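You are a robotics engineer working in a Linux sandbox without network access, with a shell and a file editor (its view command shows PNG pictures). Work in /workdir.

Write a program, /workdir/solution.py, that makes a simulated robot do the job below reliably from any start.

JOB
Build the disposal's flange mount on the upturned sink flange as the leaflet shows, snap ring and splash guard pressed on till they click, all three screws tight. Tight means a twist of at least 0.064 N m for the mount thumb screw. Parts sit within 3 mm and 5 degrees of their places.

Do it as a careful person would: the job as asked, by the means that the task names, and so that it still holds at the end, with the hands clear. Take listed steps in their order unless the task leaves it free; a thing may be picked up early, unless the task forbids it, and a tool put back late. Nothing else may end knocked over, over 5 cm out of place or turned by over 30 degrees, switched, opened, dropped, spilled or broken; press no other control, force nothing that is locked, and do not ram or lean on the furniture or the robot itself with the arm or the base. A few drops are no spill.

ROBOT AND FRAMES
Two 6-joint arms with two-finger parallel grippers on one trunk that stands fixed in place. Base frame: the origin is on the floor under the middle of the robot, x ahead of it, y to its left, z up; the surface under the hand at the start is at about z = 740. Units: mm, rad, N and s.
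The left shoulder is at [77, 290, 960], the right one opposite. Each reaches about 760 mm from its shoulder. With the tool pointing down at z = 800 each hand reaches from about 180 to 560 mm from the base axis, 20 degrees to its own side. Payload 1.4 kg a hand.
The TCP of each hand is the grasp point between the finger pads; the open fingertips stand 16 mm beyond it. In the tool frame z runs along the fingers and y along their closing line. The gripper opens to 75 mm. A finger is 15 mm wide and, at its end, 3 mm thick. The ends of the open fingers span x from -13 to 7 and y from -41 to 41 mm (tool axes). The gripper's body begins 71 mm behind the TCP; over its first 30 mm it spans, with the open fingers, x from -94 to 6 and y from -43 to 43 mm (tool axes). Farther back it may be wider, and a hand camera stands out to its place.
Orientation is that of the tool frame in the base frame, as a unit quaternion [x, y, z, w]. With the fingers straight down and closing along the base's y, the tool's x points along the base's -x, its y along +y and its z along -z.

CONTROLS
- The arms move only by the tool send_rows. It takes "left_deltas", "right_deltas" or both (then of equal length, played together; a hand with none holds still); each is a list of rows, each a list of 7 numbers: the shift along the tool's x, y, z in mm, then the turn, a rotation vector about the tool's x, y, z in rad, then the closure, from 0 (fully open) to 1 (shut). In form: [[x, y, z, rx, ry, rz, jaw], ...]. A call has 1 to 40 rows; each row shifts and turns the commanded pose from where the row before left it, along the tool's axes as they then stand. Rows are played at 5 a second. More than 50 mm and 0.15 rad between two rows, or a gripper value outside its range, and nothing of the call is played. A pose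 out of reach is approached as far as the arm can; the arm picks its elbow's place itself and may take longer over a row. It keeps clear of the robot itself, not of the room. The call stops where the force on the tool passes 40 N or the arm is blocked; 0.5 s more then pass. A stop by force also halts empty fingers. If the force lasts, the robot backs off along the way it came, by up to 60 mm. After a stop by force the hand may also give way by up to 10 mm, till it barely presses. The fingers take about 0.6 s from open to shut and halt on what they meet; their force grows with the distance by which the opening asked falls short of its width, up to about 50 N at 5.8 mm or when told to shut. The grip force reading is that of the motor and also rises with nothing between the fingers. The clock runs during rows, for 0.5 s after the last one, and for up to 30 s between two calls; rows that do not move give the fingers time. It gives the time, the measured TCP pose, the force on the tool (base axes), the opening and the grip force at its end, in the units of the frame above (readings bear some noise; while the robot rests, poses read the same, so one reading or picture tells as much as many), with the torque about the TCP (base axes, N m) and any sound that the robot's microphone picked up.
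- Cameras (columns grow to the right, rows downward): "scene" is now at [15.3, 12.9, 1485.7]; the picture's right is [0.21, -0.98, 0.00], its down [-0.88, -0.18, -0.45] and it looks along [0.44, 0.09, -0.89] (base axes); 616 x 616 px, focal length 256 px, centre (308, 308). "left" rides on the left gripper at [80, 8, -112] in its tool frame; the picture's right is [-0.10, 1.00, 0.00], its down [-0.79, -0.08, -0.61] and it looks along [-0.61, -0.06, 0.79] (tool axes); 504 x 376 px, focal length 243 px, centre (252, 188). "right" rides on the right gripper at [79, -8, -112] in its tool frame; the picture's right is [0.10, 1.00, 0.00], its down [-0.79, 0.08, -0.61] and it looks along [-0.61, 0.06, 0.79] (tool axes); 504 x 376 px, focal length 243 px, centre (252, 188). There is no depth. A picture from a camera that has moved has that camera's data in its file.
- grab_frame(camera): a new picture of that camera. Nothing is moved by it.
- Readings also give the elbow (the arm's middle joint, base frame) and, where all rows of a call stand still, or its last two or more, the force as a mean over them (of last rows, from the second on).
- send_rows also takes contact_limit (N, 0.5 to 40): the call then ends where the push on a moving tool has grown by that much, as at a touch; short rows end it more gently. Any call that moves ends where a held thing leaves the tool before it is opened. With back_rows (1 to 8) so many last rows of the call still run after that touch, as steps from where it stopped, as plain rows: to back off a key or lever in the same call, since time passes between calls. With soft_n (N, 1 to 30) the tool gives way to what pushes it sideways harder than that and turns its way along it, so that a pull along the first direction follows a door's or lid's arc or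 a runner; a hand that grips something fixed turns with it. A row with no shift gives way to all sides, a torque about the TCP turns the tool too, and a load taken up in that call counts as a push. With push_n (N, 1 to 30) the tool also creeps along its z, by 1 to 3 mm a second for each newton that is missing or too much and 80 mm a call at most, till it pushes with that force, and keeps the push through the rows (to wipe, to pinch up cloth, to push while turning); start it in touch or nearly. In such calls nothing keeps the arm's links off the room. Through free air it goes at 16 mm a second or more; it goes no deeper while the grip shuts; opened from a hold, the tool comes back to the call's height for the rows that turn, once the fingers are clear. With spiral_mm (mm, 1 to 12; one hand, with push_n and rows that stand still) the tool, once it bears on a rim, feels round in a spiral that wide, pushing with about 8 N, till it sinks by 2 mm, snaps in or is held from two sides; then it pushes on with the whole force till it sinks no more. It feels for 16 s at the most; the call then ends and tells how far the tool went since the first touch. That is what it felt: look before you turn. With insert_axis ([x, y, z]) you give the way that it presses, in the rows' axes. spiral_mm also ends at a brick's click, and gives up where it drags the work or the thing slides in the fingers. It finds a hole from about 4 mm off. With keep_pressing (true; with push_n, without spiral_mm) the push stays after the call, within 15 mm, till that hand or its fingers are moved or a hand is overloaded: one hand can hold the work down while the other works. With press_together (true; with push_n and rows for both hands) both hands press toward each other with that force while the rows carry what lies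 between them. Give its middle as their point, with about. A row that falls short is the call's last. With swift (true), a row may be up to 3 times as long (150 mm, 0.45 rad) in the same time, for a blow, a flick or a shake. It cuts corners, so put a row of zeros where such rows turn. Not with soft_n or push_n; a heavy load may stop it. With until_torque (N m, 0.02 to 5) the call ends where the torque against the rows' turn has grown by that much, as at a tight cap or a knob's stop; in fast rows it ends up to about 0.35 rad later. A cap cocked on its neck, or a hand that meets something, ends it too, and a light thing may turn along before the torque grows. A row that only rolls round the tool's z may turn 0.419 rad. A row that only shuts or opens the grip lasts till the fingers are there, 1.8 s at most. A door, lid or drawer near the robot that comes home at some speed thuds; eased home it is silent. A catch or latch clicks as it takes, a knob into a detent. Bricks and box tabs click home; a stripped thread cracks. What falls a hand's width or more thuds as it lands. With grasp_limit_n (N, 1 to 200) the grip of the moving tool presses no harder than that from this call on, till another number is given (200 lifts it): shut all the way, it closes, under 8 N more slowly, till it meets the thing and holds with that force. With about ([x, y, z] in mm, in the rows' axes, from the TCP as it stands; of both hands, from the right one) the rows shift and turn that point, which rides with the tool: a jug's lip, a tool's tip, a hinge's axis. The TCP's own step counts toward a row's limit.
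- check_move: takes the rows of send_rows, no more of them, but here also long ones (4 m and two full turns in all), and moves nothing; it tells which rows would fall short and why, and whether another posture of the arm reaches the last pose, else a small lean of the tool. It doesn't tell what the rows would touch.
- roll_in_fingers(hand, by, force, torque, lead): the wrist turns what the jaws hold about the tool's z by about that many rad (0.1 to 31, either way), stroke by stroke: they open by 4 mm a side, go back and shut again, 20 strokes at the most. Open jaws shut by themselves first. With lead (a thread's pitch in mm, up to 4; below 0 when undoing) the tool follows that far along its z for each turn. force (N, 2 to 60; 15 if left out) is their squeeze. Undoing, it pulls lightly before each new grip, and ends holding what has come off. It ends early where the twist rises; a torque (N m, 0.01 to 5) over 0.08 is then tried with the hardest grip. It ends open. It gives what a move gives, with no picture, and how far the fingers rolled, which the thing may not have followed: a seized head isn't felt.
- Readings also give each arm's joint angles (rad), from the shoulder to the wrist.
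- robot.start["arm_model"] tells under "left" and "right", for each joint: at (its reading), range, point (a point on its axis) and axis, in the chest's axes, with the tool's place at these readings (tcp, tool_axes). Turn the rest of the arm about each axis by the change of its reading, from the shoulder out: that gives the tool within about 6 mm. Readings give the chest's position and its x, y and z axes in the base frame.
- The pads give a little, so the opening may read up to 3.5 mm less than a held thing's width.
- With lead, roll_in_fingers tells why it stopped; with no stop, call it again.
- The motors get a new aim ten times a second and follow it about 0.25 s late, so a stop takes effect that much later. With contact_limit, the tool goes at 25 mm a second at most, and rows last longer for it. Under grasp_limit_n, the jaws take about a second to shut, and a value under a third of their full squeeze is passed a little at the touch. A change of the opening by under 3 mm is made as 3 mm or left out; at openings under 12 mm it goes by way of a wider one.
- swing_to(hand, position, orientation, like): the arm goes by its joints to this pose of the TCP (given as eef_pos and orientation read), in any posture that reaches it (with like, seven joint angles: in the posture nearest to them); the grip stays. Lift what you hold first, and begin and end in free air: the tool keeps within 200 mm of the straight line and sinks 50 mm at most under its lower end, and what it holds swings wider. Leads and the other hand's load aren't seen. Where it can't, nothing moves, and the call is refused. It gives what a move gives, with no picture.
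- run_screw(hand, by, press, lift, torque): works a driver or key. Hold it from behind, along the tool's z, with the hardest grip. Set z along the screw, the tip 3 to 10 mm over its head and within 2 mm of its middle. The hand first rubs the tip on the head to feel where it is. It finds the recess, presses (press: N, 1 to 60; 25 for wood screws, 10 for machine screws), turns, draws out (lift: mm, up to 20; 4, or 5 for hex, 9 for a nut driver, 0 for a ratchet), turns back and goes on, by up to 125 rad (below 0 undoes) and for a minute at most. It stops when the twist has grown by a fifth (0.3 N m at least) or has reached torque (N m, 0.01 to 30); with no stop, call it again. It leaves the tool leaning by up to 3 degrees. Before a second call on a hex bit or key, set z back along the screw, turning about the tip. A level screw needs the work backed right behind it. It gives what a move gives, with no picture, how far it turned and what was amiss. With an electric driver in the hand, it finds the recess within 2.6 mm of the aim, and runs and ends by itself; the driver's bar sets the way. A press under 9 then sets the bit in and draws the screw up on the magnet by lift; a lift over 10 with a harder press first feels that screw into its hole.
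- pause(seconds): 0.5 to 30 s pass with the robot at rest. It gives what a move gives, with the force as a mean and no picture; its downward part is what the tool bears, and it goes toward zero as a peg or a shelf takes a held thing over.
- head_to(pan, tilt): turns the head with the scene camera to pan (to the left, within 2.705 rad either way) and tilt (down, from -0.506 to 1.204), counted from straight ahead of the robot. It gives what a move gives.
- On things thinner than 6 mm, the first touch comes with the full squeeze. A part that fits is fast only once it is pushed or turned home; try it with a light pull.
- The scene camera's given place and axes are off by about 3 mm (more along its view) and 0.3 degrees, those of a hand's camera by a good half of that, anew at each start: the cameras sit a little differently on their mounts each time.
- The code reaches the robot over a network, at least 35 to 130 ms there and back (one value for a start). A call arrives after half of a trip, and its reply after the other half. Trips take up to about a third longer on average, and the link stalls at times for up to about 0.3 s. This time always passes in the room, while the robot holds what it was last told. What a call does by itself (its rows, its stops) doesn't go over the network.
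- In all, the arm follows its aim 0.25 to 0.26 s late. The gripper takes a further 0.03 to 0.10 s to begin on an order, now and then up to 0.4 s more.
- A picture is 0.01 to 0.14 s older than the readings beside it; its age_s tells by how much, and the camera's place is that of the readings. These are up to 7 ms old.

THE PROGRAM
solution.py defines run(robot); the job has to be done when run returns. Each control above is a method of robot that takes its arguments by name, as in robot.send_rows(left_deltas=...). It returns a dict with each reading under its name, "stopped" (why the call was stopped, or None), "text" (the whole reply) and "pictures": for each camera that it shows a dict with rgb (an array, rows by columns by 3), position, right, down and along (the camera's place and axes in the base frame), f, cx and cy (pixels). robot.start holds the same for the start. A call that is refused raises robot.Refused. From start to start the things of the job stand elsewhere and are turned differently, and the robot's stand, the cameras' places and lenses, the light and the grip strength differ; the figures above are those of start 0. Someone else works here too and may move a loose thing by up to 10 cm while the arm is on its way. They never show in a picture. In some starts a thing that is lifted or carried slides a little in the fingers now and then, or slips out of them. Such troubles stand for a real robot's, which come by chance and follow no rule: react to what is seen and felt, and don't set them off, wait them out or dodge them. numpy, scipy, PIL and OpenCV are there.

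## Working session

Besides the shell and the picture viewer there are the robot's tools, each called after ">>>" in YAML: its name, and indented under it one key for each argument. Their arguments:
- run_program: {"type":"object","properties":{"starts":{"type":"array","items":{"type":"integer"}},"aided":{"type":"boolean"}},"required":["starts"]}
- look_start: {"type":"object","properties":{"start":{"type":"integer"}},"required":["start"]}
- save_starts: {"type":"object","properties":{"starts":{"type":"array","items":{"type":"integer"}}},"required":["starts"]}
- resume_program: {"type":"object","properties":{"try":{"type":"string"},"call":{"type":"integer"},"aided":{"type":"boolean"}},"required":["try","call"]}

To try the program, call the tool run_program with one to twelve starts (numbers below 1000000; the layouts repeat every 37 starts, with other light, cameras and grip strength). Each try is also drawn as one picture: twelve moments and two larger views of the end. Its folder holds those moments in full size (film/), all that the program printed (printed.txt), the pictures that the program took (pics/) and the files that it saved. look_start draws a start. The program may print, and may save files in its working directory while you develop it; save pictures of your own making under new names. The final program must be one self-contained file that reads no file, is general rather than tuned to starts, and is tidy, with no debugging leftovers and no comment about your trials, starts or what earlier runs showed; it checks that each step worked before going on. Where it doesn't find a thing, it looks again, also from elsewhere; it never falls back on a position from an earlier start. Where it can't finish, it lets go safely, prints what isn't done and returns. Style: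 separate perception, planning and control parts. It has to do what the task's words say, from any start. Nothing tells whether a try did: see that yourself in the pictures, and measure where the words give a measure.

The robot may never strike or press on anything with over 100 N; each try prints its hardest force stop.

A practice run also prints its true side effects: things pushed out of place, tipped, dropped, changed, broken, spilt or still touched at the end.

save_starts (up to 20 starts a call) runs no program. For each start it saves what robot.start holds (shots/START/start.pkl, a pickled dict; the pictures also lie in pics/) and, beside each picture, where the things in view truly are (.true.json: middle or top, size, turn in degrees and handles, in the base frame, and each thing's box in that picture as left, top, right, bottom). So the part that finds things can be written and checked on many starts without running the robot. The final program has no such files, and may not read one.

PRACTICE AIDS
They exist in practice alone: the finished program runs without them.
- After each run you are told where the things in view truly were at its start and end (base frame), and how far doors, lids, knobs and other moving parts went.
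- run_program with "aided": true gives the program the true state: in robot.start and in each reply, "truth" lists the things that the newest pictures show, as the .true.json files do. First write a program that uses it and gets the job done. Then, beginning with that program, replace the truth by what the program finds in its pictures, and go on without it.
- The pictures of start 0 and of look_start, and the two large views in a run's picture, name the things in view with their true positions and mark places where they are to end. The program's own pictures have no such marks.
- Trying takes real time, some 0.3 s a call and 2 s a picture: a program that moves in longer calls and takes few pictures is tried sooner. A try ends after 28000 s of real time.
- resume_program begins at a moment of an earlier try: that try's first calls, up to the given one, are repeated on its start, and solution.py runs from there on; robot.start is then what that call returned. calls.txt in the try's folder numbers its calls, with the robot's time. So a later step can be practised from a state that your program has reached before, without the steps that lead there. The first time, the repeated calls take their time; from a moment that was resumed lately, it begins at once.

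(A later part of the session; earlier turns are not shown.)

View /workdir/m.png

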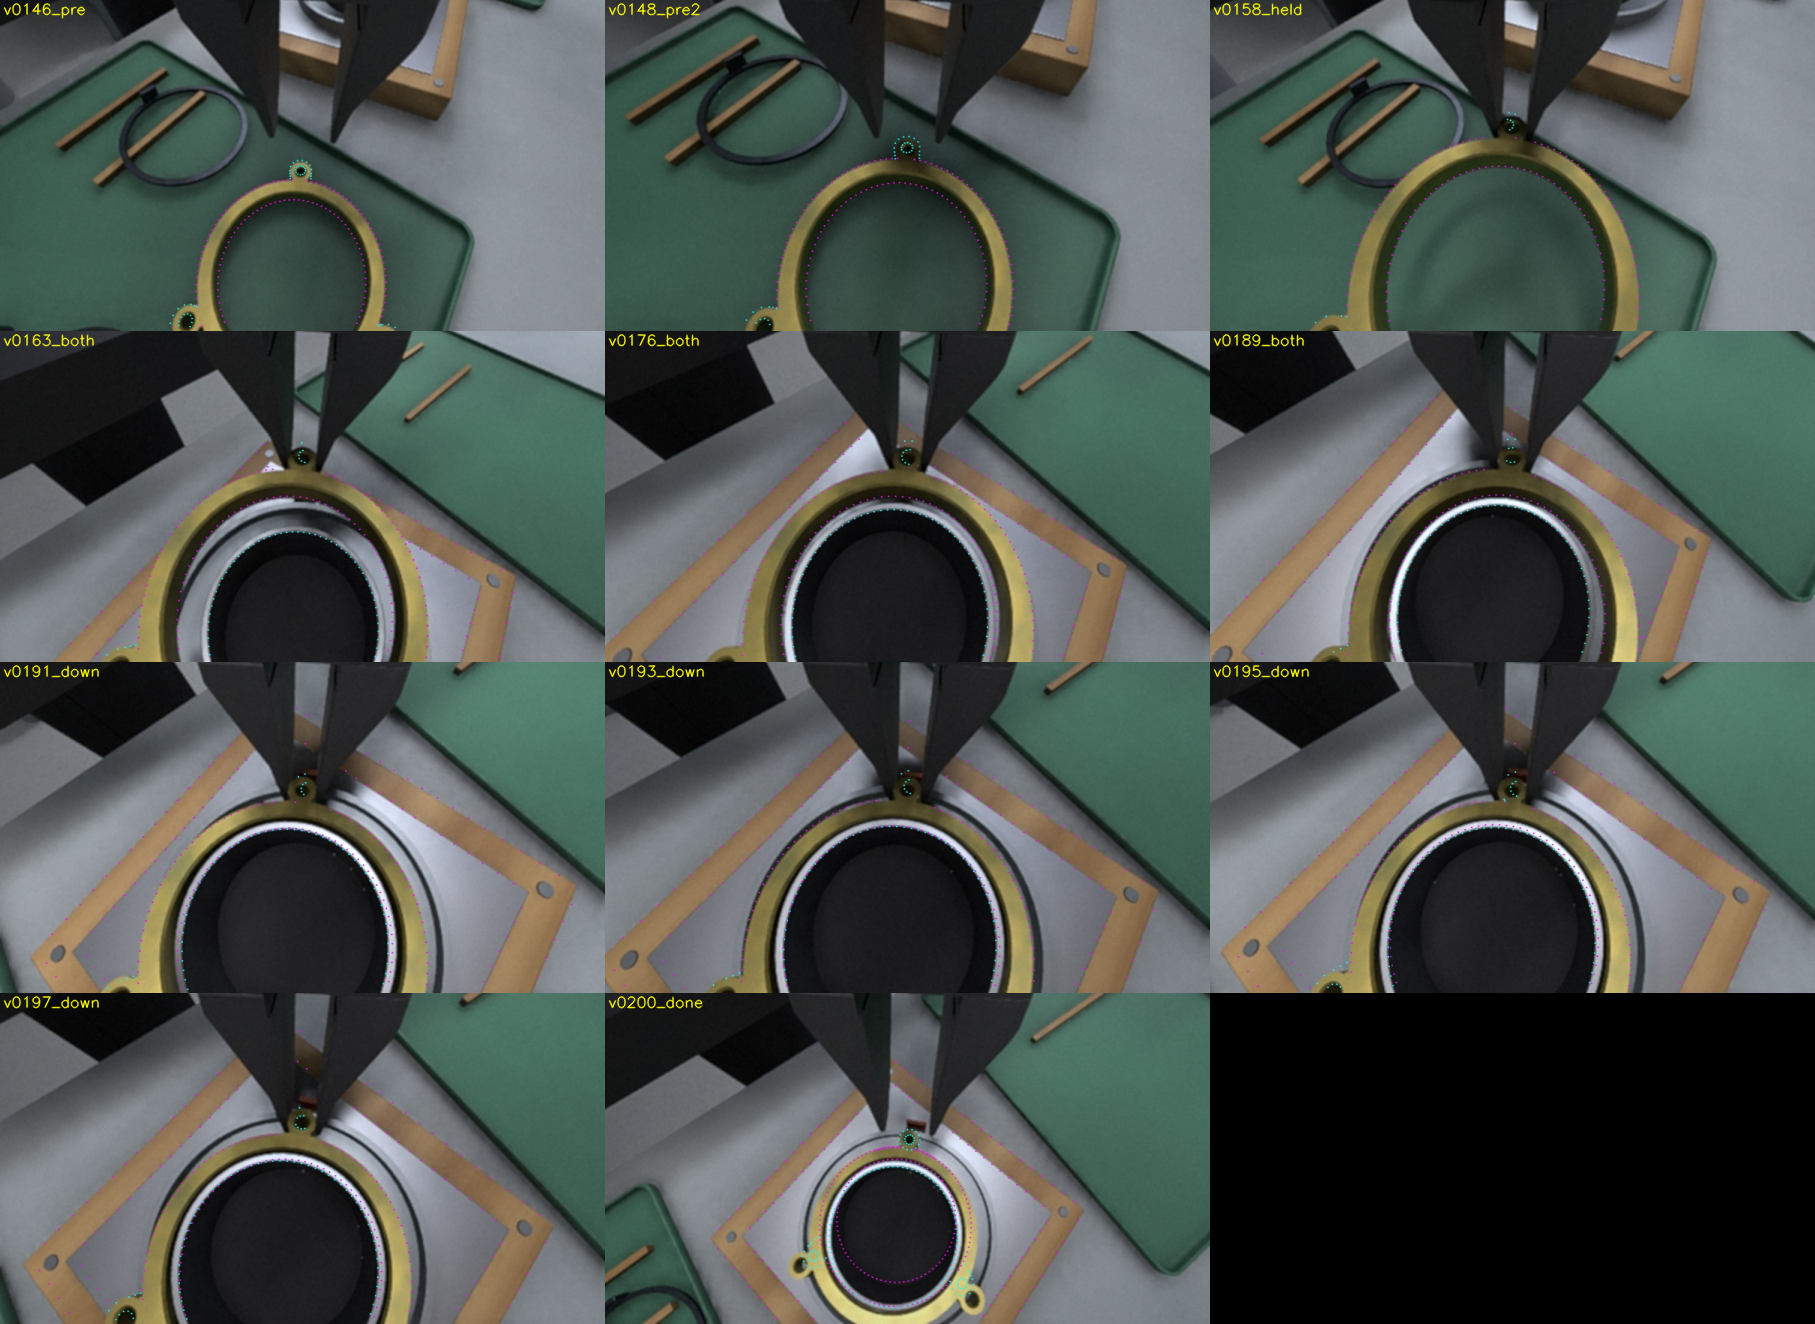

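```bash
cd /workdir; ls; ls src dev runs; cat mk.sh; wc -l src/* dev/*.py
```

```text
__pycache__
dev
m.png
m2.png
mk.sh
pics
runs
shots
solution.py
src
start0
dev:
base.py
cal.py
cal2.py
cams0.pkl
cams1.pkl
cams9.pkl
devtools.py
e1.py
e2.py
e3.py
e4.py
e5.py
fing.py
fit.py
geo.py
geo_backup.png
geo_gasket.png
geo_guard.png
geo_mount.png
geo_rtray.png
geo_screw.png
geo_snap.png
kin.py
lib.py
mont.py
obs.pkl
pm.py
t.py
t2.py
tab.py
top.py
viz.py
vm.py
x0.py
x1.py
x2.py
x3.py
z2.py
zoom.py

runs:
002_start1
004_start0
005_start0
006_start26
007_start17
007_start36
007_start7
008_start17
008_start7
009_start17
009_start7
010_start7
011_start7
012_start7

src:
a_geometry.py
b_shapes.py
c_view.py
g_arm.py
k_hand.py
#!/bin/sh
cd /workdir; cat src/[a-y]_*.py dev/devtools.py "$@" > solution.py; python3 -m py_compile solution.py && echo built
   82 src/a_geometry.py
  198 src/b_shapes.py
  121 src/c_view.py
  144 src/g_arm.py
  146 src/k_hand.py
  121 dev/base.py
   21 dev/cal.py
   36 dev/cal2.py
   29 dev/devtools.py
   17 dev/e1.py
   30 dev/e2.py
   26 dev/e3.py
   16 dev/e4.py
   33 dev/e5.py
   40 dev/fing.py
   80 dev/fit.py
   78 dev/geo.py
   29 dev/kin.py
   25 dev/lib.py
   15 dev/mont.py
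   18 dev/pm.py
   30 dev/t.py
   27 dev/t2.py
   12 dev/tab.py
   13 dev/top.py
   20 dev/viz.py
   16 dev/vm.py
   82 dev/x0.py
   12 dev/x1.py
   18 dev/x2.py
   27 dev/x3.py
   15 dev/z2.py
   33 dev/zoom.py
 1610 total
```

```bash
cd /workdir; cat src/a_geometry.py src/b_shapes.py
```

```text
"""Builds the disposal's flange mount on the upturned sink flange.

Units are mm, rad and N. A pose is a 4 x 4 matrix. The parts of this file:
geometry, perception, planning, control, and the job itself.
"""
import itertools
import math

import cv2
import numpy as np
from scipy.spatial.transform import Rotation

# ======================================================================
# Geometry
# ======================================================================

TABLE = 740.0
UP = np.array([0.0, 0.0, 1.0])
DEG = math.pi / 180


def rotation(vector):
    return cv2.Rodrigues(np.array(vector, float))[0]


def rotation_vector(matrix):
    return Rotation.from_matrix(matrix[:3, :3]).as_rotvec()


def pose(matrix=np.eye(3), place=(0, 0, 0)):
    result = np.eye(4)
    result[:3, :3], result[:3, 3] = matrix[:3, :3], place
    return result


def shift(x, y, z):
    return pose(place=(x, y, z))


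def turn(x=0.0, y=0.0, z=0.0):
    return pose(rotation((x, y, z)))


def level(x, y, z, yaw):
    return pose(rotation((0, 0, yaw)), (x, y, z))


def inverse(frame):
    return pose(frame[:3, :3].T, -frame[:3, :3].T @ frame[:3, 3])


def apply(frame, points):
    return np.asarray(points, float) @ frame[:3, :3].T + frame[:3, 3]


def nudged(frame, step):
    """The frame, shifted by step[:3] and turned about its origin by step[3:]."""
    return pose(rotation(step[3:]) @ frame[:3, :3], frame[:3, 3] + step[:3])


def offset(frame, origin):
    """The step that nudges origin to frame."""
    return np.r_[frame[:3, 3] - origin[:3, 3], rotation_vector(frame[:3, :3] @ origin[:3, :3].T)]


def yaw_of(frame):
    return math.atan2(frame[1, 0] - frame[0, 1], frame[0, 0] + frame[1, 1])


def tilt_of(frame):
    return math.acos(min(1.0, abs(frame[2, 2])))


def wrap(angle, period=2 * math.pi):
    return (angle + period / 2) % period - period / 2


def norm(vector):
    return float(np.linalg.norm(vector))


DOWN = turn(y=math.pi)


# ======================================================================
# Perception: what the things look like
# ======================================================================

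# How an edge differs from its outside, in brightness, warmth and greenness.
ANY, BRIGHT, DARK = (0, 0, 0), (1, 0, 0), (-1, 0, 0)
WARM, COOL, GREEN, NOT_GREEN = (0, 1, 0), (0, -1, 0), (0, 0, 1), (0, 0, -1)
# An edge counts always, where its wall faces the camera, or where it faces away.
ALWAYS, FRONT, BACK = 0, 1, -1


class Shape:
    """Points on a thing's edges, and the solid rings that may hide them."""

    def __init__(self):
        self.rows, self.posts, self.solids = np.zeros((0, 14)), [], []

    def _add(self, points, tangents, normals, look, side, key):
        tail = np.tile([*look, side, key], (len(points), 1))
        self.rows = np.vstack([self.rows, np.hstack([points, tangents, normals, tail])])

    def circle(self, radius, z, look, side=ALWAYS, centre=(0, 0), hole=False, key=False, gap=1.0):
        count = max(12, int(round(radius)) * 2)
        angle = np.arange(count)[::int(gap)] * 2 * math.pi / count
        out = np.c_[np.cos(angle), np.sin(angle), 0 * angle]
        self._add(radius * out + [*centre, z], np.cross(UP, out), -out if hole else out, look, side, key)

    def line(self, start, end, normal, look, side=ALWAYS, count=5, key=False):
        start, end = np.array(start, float), np.array(end, float)
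        share = (np.arange(count)[:, None] + 1) / (count + 1)
        ones = np.ones((count, 1))
        self._add(start + share * (end - start), ones * (end - start) / norm(end - start),
                  ones * normal, look, side, key)

    def rectangle(self, x0, x1, y0, y1, z, look, side=ALWAYS, count=20, key=False, corner=0):
        for x, out in ((x0, -1), (x1, 1)):
            self.line((x, y0 + corner, z), (x, y1 - corner, z), (out, 0, 0), look, side, count, key)
        for y, out in ((y0, -1), (y1, 1)):
            self.line((x0 + corner, y, z), (x1 - corner, y, z), (0, out, 0), look, side, count, key)

    def wall(self, radius, bottom, top, look, **options):
        """The outline of a round wall: its foot in front and its top behind."""
        self.circle(radius, bottom, look, FRONT, **options)
        self.circle(radius, top, look, BACK, **options)

    def post(self, radius, bottom, top, look, centre=(0, 0), count=5, key=False):
        """An upright cylinder, whose side edges depend on the viewpoint."""
        self.posts.append((np.array(centre, float), radius, bottom, top, look, count, key))

    def solid(self, inner, outer, bottom, top, centre=(0, 0)):
        self.solids.append((np.array(centre, float), inner, outer, bottom, top))

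    def hides(self, points, eye, slack=0.3):
        hidden, ray = np.zeros(len(points), bool), eye - points
        rise = np.where(np.abs(ray[:, 2]) < 1e-6, 1e-6, ray[:, 2])
        for centre, inner, outer, bottom, top in self.solids:
            a, b = (bottom + slack - points[:, 2]) / rise, (top - slack - points[:, 2]) / rise
            enter, leave = np.maximum(np.minimum(a, b), 0), np.minimum(np.maximum(a, b), 1)
            start, run = points[:, :2] - centre, ray[:, :2]
            closest = np.clip(-(start * run).sum(1) / ((run * run).sum(1) + 1e-9), enter, leave)
            near, first, last = (np.hypot(*(start + run * t[:, None]).T) for t in (closest, enter, leave))
            hidden |= (leave > enter) & (near < outer - slack) & (np.maximum(first, last) > inner + slack)
        return hidden

    def edges(self, eye):
        """The rows of the edge points that can be seen from eye."""
        sides = Shape()
        for centre, radius, bottom, top, look, count, key in self.posts:
            towards = eye[:2] - centre
            if norm(towards) > 3 * radius:
                for sign in (-1, 1):
                    angle = math.atan2(towards[1], towards[0]) + sign * math.acos(radius / norm(towards))
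                    out = np.array([math.cos(angle), math.sin(angle)])
                    foot = centre + radius * out
                    sides.line((*foot, bottom), (*foot, top), (*out, 0), look, count=count, key=key)
        rows = np.vstack([self.rows, sides.rows])
        facing = ((eye - rows[:, :3]) * rows[:, 6:9]).sum(1)
        return rows[(rows[:, 12] * facing >= 0) & ~self.hides(rows[:, :3], eye)]


NECK_RADIUS, NECK_BORE, NECK_TOP, PLATE_TOP = 42.0, 39.0, 74.0, 32.0
LUG_RING, LUG_TOP = 56.6, 16.0
LUG_ANGLES = np.array([90, 210, 330]) * DEG
SCREW_LENGTH = 50.5


def board_shape():
    shape = Shape()
    shape.rectangle(-100, 100, -100, 100, 30, WARM, BACK)
    shape.rectangle(-100, 100, -100, 100, 0, WARM, FRONT, count=10)
    shape.rectangle(-82, 82, -82, 82, PLATE_TOP, COOL, BACK)
    shape.rectangle(-82, 82, -82, 82, 30, COOL, FRONT)
    shape.circle(NECK_BORE, NECK_TOP, BRIGHT, hole=True, key=True)
    shape.solid(NECK_BORE, NECK_RADIUS, 30, NECK_TOP)
    return shape


def tray_shape():
    shape = Shape()
    shape.rectangle(-125, 125, -165, 165, 12, GREEN, BACK, corner=15)
    shape.rectangle(-125, 125, -165, 165, 0, GREEN, FRONT, corner=15)
    return shape


def tabbed_ring_shape(inner, outer, half_width, tab_inner, tab_outer, height, look):
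    """A flat ring with an upright tab on its x axis."""
    shape, thickness, middle = Shape(), 2.8, (tab_inner + tab_outer) / 2
    shape.wall(outer, 0, thickness, look)
    shape.wall(inner, 0, thickness, look, hole=True)
    shape.solid(inner, outer, 0, thickness)
    for sign in (-1, 1):
        y, out = sign * half_width, (0, sign, 0)
        shape.line((middle, y, thickness), (middle, y, height), out, look, count=4, key=True)
        if tab_inner > outer:
            shape.line((outer, y, 0), (tab_outer, y, 0), out, look, FRONT, key=True)
            shape.line((outer, y, thickness), (tab_inner, y, thickness), out, look, BACK, key=True)
    shape.line((tab_outer, -half_width, height), (tab_outer, half_width, height), (1, 0, 0), look, BACK, key=True)
    shape.line((tab_inner, -half_width, height), (tab_inner, half_width, height), (-1, 0, 0), look, BACK, key=True)
    return shape


def backup_ring_shape():
    shape = Shape()
    shape.circle(68.5, 12.5, ANY)
    shape.circle(64.8, 12.5, ANY, FRONT, hole=True)
    shape.circle(64.8, 2.5, ANY, FRONT, hole=True)
    shape.wall(42.9, 0.3, 2.5, ANY, hole=True)
    shape.solid(42.9, 68.5, 0, 2.5)
    shape.solid(64.8, 68.5, 0, 12.5)
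    return shape


def mounting_ring_shape():
    shape = Shape()
    shape.wall(50.6, 0, 14, WARM)
    shape.wall(42.5, 0, 14, WARM, hole=True)
    shape.circle(50.6, 14, BRIGHT, FRONT)
    shape.solid(42.5, 50.6, 0, 14)
    for angle in LUG_ANGLES:
        centre = LUG_RING * np.array([math.cos(angle), math.sin(angle)])
        shape.wall(7.1, 0, LUG_TOP, WARM, centre=centre, key=True)
        shape.circle(3.2, LUG_TOP - 0.5, BRIGHT, centre=centre, hole=True, key=True)
        shape.post(7.1, 0, LUG_TOP, WARM, centre, count=3, key=True)
        shape.solid(3.6, 7.1, 0, LUG_TOP, centre)
    return shape


def guard_shape():
    shape = Shape()
    shape.wall(42.5, 8, 11.2, DARK)
    shape.circle(38.2, 21, DARK, BACK)
    shape.circle(38.2, 21, BRIGHT, FRONT)
    shape.circle(33, 21, BRIGHT, FRONT, hole=True)
    shape.circle(33, 3.5, DARK, FRONT, hole=True)
    shape.wall(5.4, 0, 3.5, DARK, hole=True, key=True)
    shape.solid(33, 38.2, 0, 21)
    shape.solid(33, 42.5, 8, 11.2)
    return shape


def screw_shape(sleeve=False):
    shape = Shape()
    shape.circle(9.7, SCREW_LENGTH, NOT_GREEN if sleeve else ANY, key=True)
    shape.circle(9.7, 42, ANY, FRONT)
    shape.post(9.7, 42, SCREW_LENGTH, ANY, count=3)
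    shape.post(2.8, 17, 42, ANY, count=7)
    shape.circle(5, 17, ANY)
    shape.solid(-1, 9.7, 42, SCREW_LENGTH)
    shape.solid(-1, 2.8, 0, SCREW_LENGTH)
    shape.solid(-1, 5, 15, 17)
    if sleeve:
        shape.post(7.3, -3, 15, DARK)
        shape.wall(7.3, -3, 15, DARK)
    else:
        shape.post(2.8, 0, 15, ANY, count=6)
        shape.circle(2.5, 0, ANY, FRONT)
    return shape


BOARD, TRAY = board_shape(), tray_shape()
GASKET = tabbed_ring_shape(42.0, 60.1, 8.1, 72.6, 75.8, 16, WARM)
SNAP_RING = tabbed_ring_shape(42.55, 47, 7.2, 45, 48.3, 14.5, DARK)
BACKUP_RING, MOUNTING_RING, GUARD = backup_ring_shape(), mounting_ring_shape(), guard_shape()
SCREW, SCREW_IN_SLEEVE = screw_shape(), screw_shape(sleeve=True)


def finger_shape(opening):
    shape = Shape()
    for sign in (-1, 1):
        def at(x, y, z):
            return x, sign * (opening / 2 + y), z
        shape.line(at(6.6, 2.08, 14), at(6.4, 6.21, -8), (0, sign, 0), DARK, count=12)
        shape.line(at(6.6, 7.34, -14), at(6.6, 20.35, -45), (0, sign, 0), DARK, count=12)
        shape.line(at(-16.3, -0.28, 0), at(-44, 1.67, -30), (0, -sign, 0), DARK, count=12)
        shape.line(at(4.6, 0.3, 16.4), at(4.6, 2.2, 16.4), (0.8, 0, 0.6), DARK, count=3)
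    return shape
```

```bash
cd /workdir; cat src/c_view.py src/g_arm.py
```

```text
# ======================================================================
# Perception: pictures and edge fits
# ======================================================================

# The left hand's outline in its own picture, with the jaws open and shut.
HAND_OPEN = np.array([(188, 160), (165, 190), (95, 252), (82, 274), (130, 345), (150, 376), (370, 376),
                      (410, 335), (446, 276), (412, 230), (340, 175), (317, 149), (313, 165), (328, 262),
                      (258, 268), (258, 300), (194, 300), (194, 175)], float)
HAND_SHUT = np.array([(250, 155), (238, 182), (188, 245), (148, 278), (130, 345), (150, 376), (385, 376),
                      (398, 335), (385, 290), (312, 238), (264, 182), (253, 155), (250, 170), (252, 262),
                      (252, 268), (252, 300), (252, 300), (252, 170)], float)


class View:
    """A hand camera's picture with the camera's pose."""

    def __init__(self, picture, camera, side, opening):
        self.camera, self.focal = camera, picture["f"]
        self.middle = np.array([picture["cx"], picture["cy"]], float)
        image = cv2.GaussianBlur(picture["rgb"].astype(np.float32), (0, 0), 0.6)
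        red, green, blue = cv2.split(image)
        total = red + green + blue + 30
        self.channels = np.dstack([np.sqrt(total / 765), (red - blue) / total,
                                   (1.5 * green - 0.75 * (red + blue)) / total])
        self.size = np.array(image.shape[1::-1])
        outline = HAND_SHUT + (HAND_OPEN - HAND_SHUT) * opening / 75
        if side == "right":
            outline = outline * [-1, 1] + [self.size[0], 0]
        hand = cv2.fillPoly(np.zeros(image.shape[:2], np.uint8), [outline.round().astype(np.int32)], 1)
        self.blocked = cv2.dilate(hand, cv2.getStructuringElement(cv2.MORPH_ELLIPSE, (11, 11))) > 0
        self.blocked[:3] = self.blocked[-3:] = self.blocked[:, :3] = self.blocked[:, -3:] = True

    @property
    def eye(self):
        return self.camera[:3, 3]

    def project(self, points):
        local = (points - self.eye) @ self.camera[:3, :3]
        depth = np.where(local[..., 2:] > 10, local[..., 2:], 1e-3)
        return local[..., :2] / depth * self.focal + self.middle

    def shows(self, pixels):
        index = np.clip(pixels, 0, self.size - 1).astype(int)
        return ~self.blocked[index[..., 1], index[..., 0]]

    def sample(self, pixels):
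        return cv2.remap(self.channels, np.clip(pixels - 0.5, -9, 999).astype(np.float32), None,
                         cv2.INTER_CUBIC, borderMode=cv2.BORDER_REPLICATE)

    def expect(self, shape, frame, others=()):
        """The edge points in view: their rows, pixels and outward directions."""
        rows = shape.edges(apply(inverse(frame), self.eye))
        points = apply(frame, rows[:, :3])
        pixels = self.project(points)
        seen = self.shows(pixels)
        for other, place in others:
            back = inverse(place)
            seen &= ~other.hides(apply(back, points), apply(back, self.eye), slack=-1.0)
        rows, points, pixels = rows[seen], points[seen], pixels[seen]
        along = self.project(points + 0.1 * rows[:, 3:6] @ frame[:3, :3].T) - pixels
        outside = self.project(points + 0.1 * rows[:, 6:9] @ frame[:3, :3].T) - pixels
        out = along[:, ::-1] * [1, -1] / (np.linalg.norm(along, axis=1, keepdims=True) + 1e-12)
        return rows, pixels, out * np.where((out * outside).sum(1, keepdims=True) < 0, -1, 1)

    def find_edges(self, looks, pixels, out, spread):
        """For each point, the distance to the likeliest edge across it, and a weight."""
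        if not len(pixels):
            return np.zeros(0), np.zeros(0)
        reach = math.ceil(2.5 * spread) + 1.5
        steps = np.arange(-reach, reach + 0.1, 0.5)
        grid = pixels[:, None] + steps[None, :, None] * out[:, None]
        beside = (out[:, ::-1] * [1, -1])[:, None]
        profile = sum(self.sample(grid + k * beside) for k in (-1, 0, 1)) / 3
        change = profile[:, :-2] - profile[:, 2:]
        edge = np.where(looks.any(1)[:, None], (change * looks[:, None]).sum(2), np.linalg.norm(change, axis=2))
        before, here, after, steps = edge[:, :-2], edge[:, 1:-1], edge[:, 2:], steps[2:-2]
        peak = (here >= before) & (here > after) & (here > 0.01)
        merit = np.where(peak, np.sqrt(np.abs(here)) * np.exp(-0.5 * (steps / spread) ** 2), 0)
        best = (np.arange(len(pixels)), merit.argmax(1))
        bend = np.minimum(before[best] - 2 * here[best] + after[best], -1e-9)
        distance = steps[best[1]] + np.clip(0.25 * (before[best] - after[best]) / bend, -0.5, 0.5)
        return distance, np.where(merit[best] > 0, np.minimum(1, here[best] / 0.035), 0)

    def sensitivity(self, points, out, origin):
        """How the points move across their edges as their thing is nudged."""
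        local = (points - self.eye) @ self.camera[:3, :3]
        gain = np.c_[out, -(out * local[:, :2]).sum(1) / local[:, 2]] * self.focal / local[:, 2:]
        gain = gain @ self.camera[:3, :3].T
        return np.c_[gain, np.cross(points - origin, gain)]


class Fit:
    """A fitted pose, its information matrix, and the share of its edges that the picture bears out."""

    def __init__(self, frame, information, rows, agrees):
        self.frame, self.information, self.count = frame, information, len(rows)
        key = rows[:, 13] > 0
        self.support = agrees.mean() if len(rows) else 0.0
        self.key_count, self.key_support = key.sum(), agrees[key].mean() if key.any() else 0.0


def fit_shape(view, shape, frame, leeway, spreads=(4, 2.5, 1.5, 1, 1), others=(), prior=None):
    """Fits a shape to the picture's edges; leeway is the spread of the six nudges about the prior."""
    prior = frame if prior is None else prior
    stiffness = np.diag(1 / np.array(leeway, float) ** 2)
    for spread in spreads:
        rows, pixels, out = view.expect(shape, frame, others)
        distance, strength = view.find_edges(rows[:, 9:12], pixels, out, spread)
        target = pixels + distance[:, None] * out
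        scale = max(0.35, 0.35 * spread)
        for _ in range(3):
            points = apply(frame, rows[:, :3])
            miss = ((target - view.project(points)) * out).sum(1)
            weight = strength / (1 + (miss / scale) ** 2) / (2 * scale) ** 2
            slope = view.sensitivity(points, out, frame[:3, 3])
            information = slope.T @ (slope * weight[:, None])
            pull = slope.T @ (weight * miss) + stiffness @ offset(prior, frame)
            frame = nudged(frame, np.linalg.solve(information + stiffness, pull))
    return Fit(frame, information, rows, (strength > 0.3) * np.exp(-0.5 * (miss / 0.7) ** 2))


# ======================================================================
# Planning: the arm's model
# ======================================================================

def twist(axis, point, angle):
    matrix = rotation(axis * angle)
    return pose(matrix, point - matrix @ point)


class Kinematics:
    """One arm as its motors read it: a turret, three joints in a plane, and a wrist."""

    def __init__(self, model, chest):
        self.moving = [i for i, axis in enumerate(model["axis"]) if norm(axis) > 0.5]
        self.rest, self.limits, points, axes = (np.array(model[k], float)[self.moving]
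                                                for k in ("at", "range", "point", "axis"))
        self.points, self.axes = points + chest, axes / np.linalg.norm(axes, axis=1, keepdims=True)
        self.tool = pose(Rotation.from_matrix(np.array(model["tool_axes"]).T).as_matrix(),
                         np.array(model["tcp"]) + chest)
        self.base = self.points[0]
        along = np.linalg.lstsq(np.c_[self.axes[4], -self.axes[5]], self.points[5] - self.points[4], rcond=None)[0]
        wrist = self.points[4] + along[0] * self.axes[4]
        self.wrist = apply(inverse(self.tool), wrist)
        self.ahead = np.cross(self.axes[1], UP)
        chain = np.diff([*self.points[:4], wrist], axis=0)
        self.links = chain @ self.ahead + 1j * chain[:, 2]

    def forward(self, joints):
        """The tool's pose, and a point on each joint's axis with that axis."""
        frame, points, axes = np.eye(4), [], []
        for point, axis, angle in zip(self.points, self.axes, joints - self.rest):
            points.append(apply(frame, point))
            axes.append(frame[:3, :3] @ axis)
            frame = frame @ twist(axis, point, angle)
        return frame @ self.tool, np.array(points), np.array(axes)

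    def solve(self, target):
        """The joint angles for a pose with the elbow up, or None beyond the arm's length."""
        wrist = apply(target, self.wrist) - self.base
        heading = math.atan2(wrist[1], wrist[0])
        ahead = np.array([math.cos(heading), math.sin(heading), 0])
        pointing, resting = target[:3, 2], self.tool[:3, 2]
        pitch = -np.angle(complex(pointing @ ahead, pointing[2]) / complex(resting @ self.ahead, resting[2]))
        span = complex(wrist @ ahead, wrist[2]) - self.links[0] - self.links[3] * np.exp(-1j * pitch)
        upper, fore, length = abs(self.links[1]), abs(self.links[2]), abs(span)
        if not 30 < length < upper + fore - 0.01:
            return None
        raised = np.angle(span) + math.acos((upper ** 2 + length ** 2 - fore ** 2) / (2 * upper * length))
        shoulder = -wrap(raised - np.angle(self.links[1]))
        elbow = -wrap(np.angle((span - upper * np.exp(1j * raised)) / self.links[2])) - shoulder
        turret = wrap(heading - math.atan2(self.ahead[1], self.ahead[0])) * self.axes[0, 2]
        left = rotation(self.axes[1] * -pitch) @ rotation(self.axes[0] * -turret) @ target[:3, :3]
        swing = math.atan2(np.cross(resting, left[:, 2]) @ self.axes[4], resting @ left[:, 2])
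        roll = rotation_vector(rotation(self.axes[4] * -swing) @ left @ self.tool[:3, :3].T) @ self.axes[5]
        joints = self.rest + [turret, shoulder, elbow, pitch - shoulder - elbow, swing, roll]
        joints[5] = wrap(joints[5])
        return joints

    def margin(self, joints):
        """How far the joints are from their limits and the elbow from being straight."""
        if joints is None:
            return -1.0
        return min((joints - self.limits[:, 0]).min(), (self.limits[:, 1] - joints).min(), joints[2] - 0.3)


class Calibration:
    """Learns where the tool truly is from pictures of things that lie level at a known height.

    Unknown are the joints' zeros, the wrist's sag, the shoulder's pose and the camera's mount,
    and for each labelled thing its place and turn on the table.
    """

    SPREAD = np.array([0.005, 0.02, 0.02, 0.05, 0.05, 0.025, 0.007, 0.007,
                       3, 3, 5, 0.008, 0.012, 0.002, 0.6, 0.6, 0.8, 0.002, 0.002, 0.002])
    EXPECTED = np.array([0, 0.018, -0.01, 0, 0, 0, 0.011, 0.019, 0, 0, 0, 0, -0.012, 0, 0, 0, 0, 0, 0, 0])
    SLACK = np.array([0.0033, 0.0005, 0, 0.0002, 0.0008, 0.0008])
    NOISE = np.diag(np.array([0.8, 0.8, 1.2, 0.003, 0.003, 0.003]) ** 2)

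    def __init__(self, kinematics, mount):
        self.kinematics, self.mount = kinematics, mount
        self.values, self.sightings, self.places = self.EXPECTED.copy(), [], {}

    def _model(self, joints, strain):
        tool, points, axes = self.kinematics.forward(joints)
        weight = np.cross(apply(tool, (-35, 0, -100)) - points[3:5], (0, 0, -0.01))
        load = (weight * axes[3:5]).sum(1)
        angles = self.values[:6] - self.SLACK * strain
        angles[3:5] += self.values[6:8] * load
        error = shift(*self.values[8:11]) @ twist(self.values[11:14], points[0], 1.0)
        for axis, point, angle in zip(axes, points, angles):
            error = error @ twist(axis, point, angle)
        return error @ tool, points, axes, load

    def tool(self, joints, strain=0.0):
        """The tool's true pose; strain is the way, from -1 to 1, that each motor last pulled."""
        return self._model(joints, strain)[0]

    def camera(self, tool):
        return tool @ nudged(self.mount, self.values[14:20])

    def joints_for(self, target, strain=0.0, guess=None):
        joints = self.kinematics.solve(target) if guess is None else guess
        for _ in range(3):
            if joints is None:
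                return None
            joints = self.kinematics.solve(
                self.kinematics.forward(joints)[0] @ inverse(self.tool(joints, strain)) @ target)
        return joints

    def learn(self, joints, strain, camera, fit, height, label):
        covariance = 3 * np.linalg.inv(fit.information + 1e-4 * np.eye(6)) + self.NOISE
        self.places.setdefault(label, level(*fit.frame[:2, 3], height, yaw_of(fit.frame)))
        self.sightings.append((joints, strain, inverse(camera) @ fit.frame, np.linalg.inv(covariance), label))
        for robust in (False, True, True):
            self._improve(robust)

    def _improve(self, robust):
        labels, count = list(self.places), len(self.values)
        size = count + 3 * len(labels)
        normal, pull = 1e-6 * np.eye(size), np.zeros(size)
        normal[:count, :count] += np.diag(1 / self.SPREAD ** 2)
        pull[:count] = (self.EXPECTED - self.values) / self.SPREAD ** 2
        for joints, strain, seen, weight, label in self.sightings:
            tool, points, axes, load = self._model(joints, strain)
            camera = self.camera(tool)
            frame = camera @ seen
            miss, place = offset(frame, self.places[label]), frame[:3, 3]
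            slope, column = np.zeros((6, size)), count + 3 * labels.index(label)
            slope[:, :6] = np.c_[np.cross(axes, place - points), axes].T
            slope[:, 6:8] = slope[:, 3:5] * load
            for first, basis, pivot in ((8, np.eye(3), points[0]), (14, tool[:3, :3].T, camera[:3, 3])):
                slope[:3, first:first + 3] = basis.T
                slope[:, first + 3:first + 6] = np.c_[np.cross(basis, place - pivot), basis].T
            slope[[0, 1, 5], [column, column + 1, column + 2]] = -1
            if robust:
                weight = weight / (1 + miss @ weight @ miss / 20)
            normal += slope.T @ weight @ slope
            pull -= slope.T @ weight @ miss
        step = np.linalg.solve(normal, pull)
        self.values = self.values + step[:count]
        for label, (x, y, yaw) in zip(labels, step[count:].reshape(-1, 3)):
            self.places[label] = nudged(self.places[label], np.array([x, y, 0, 0, 0, yaw]))
```

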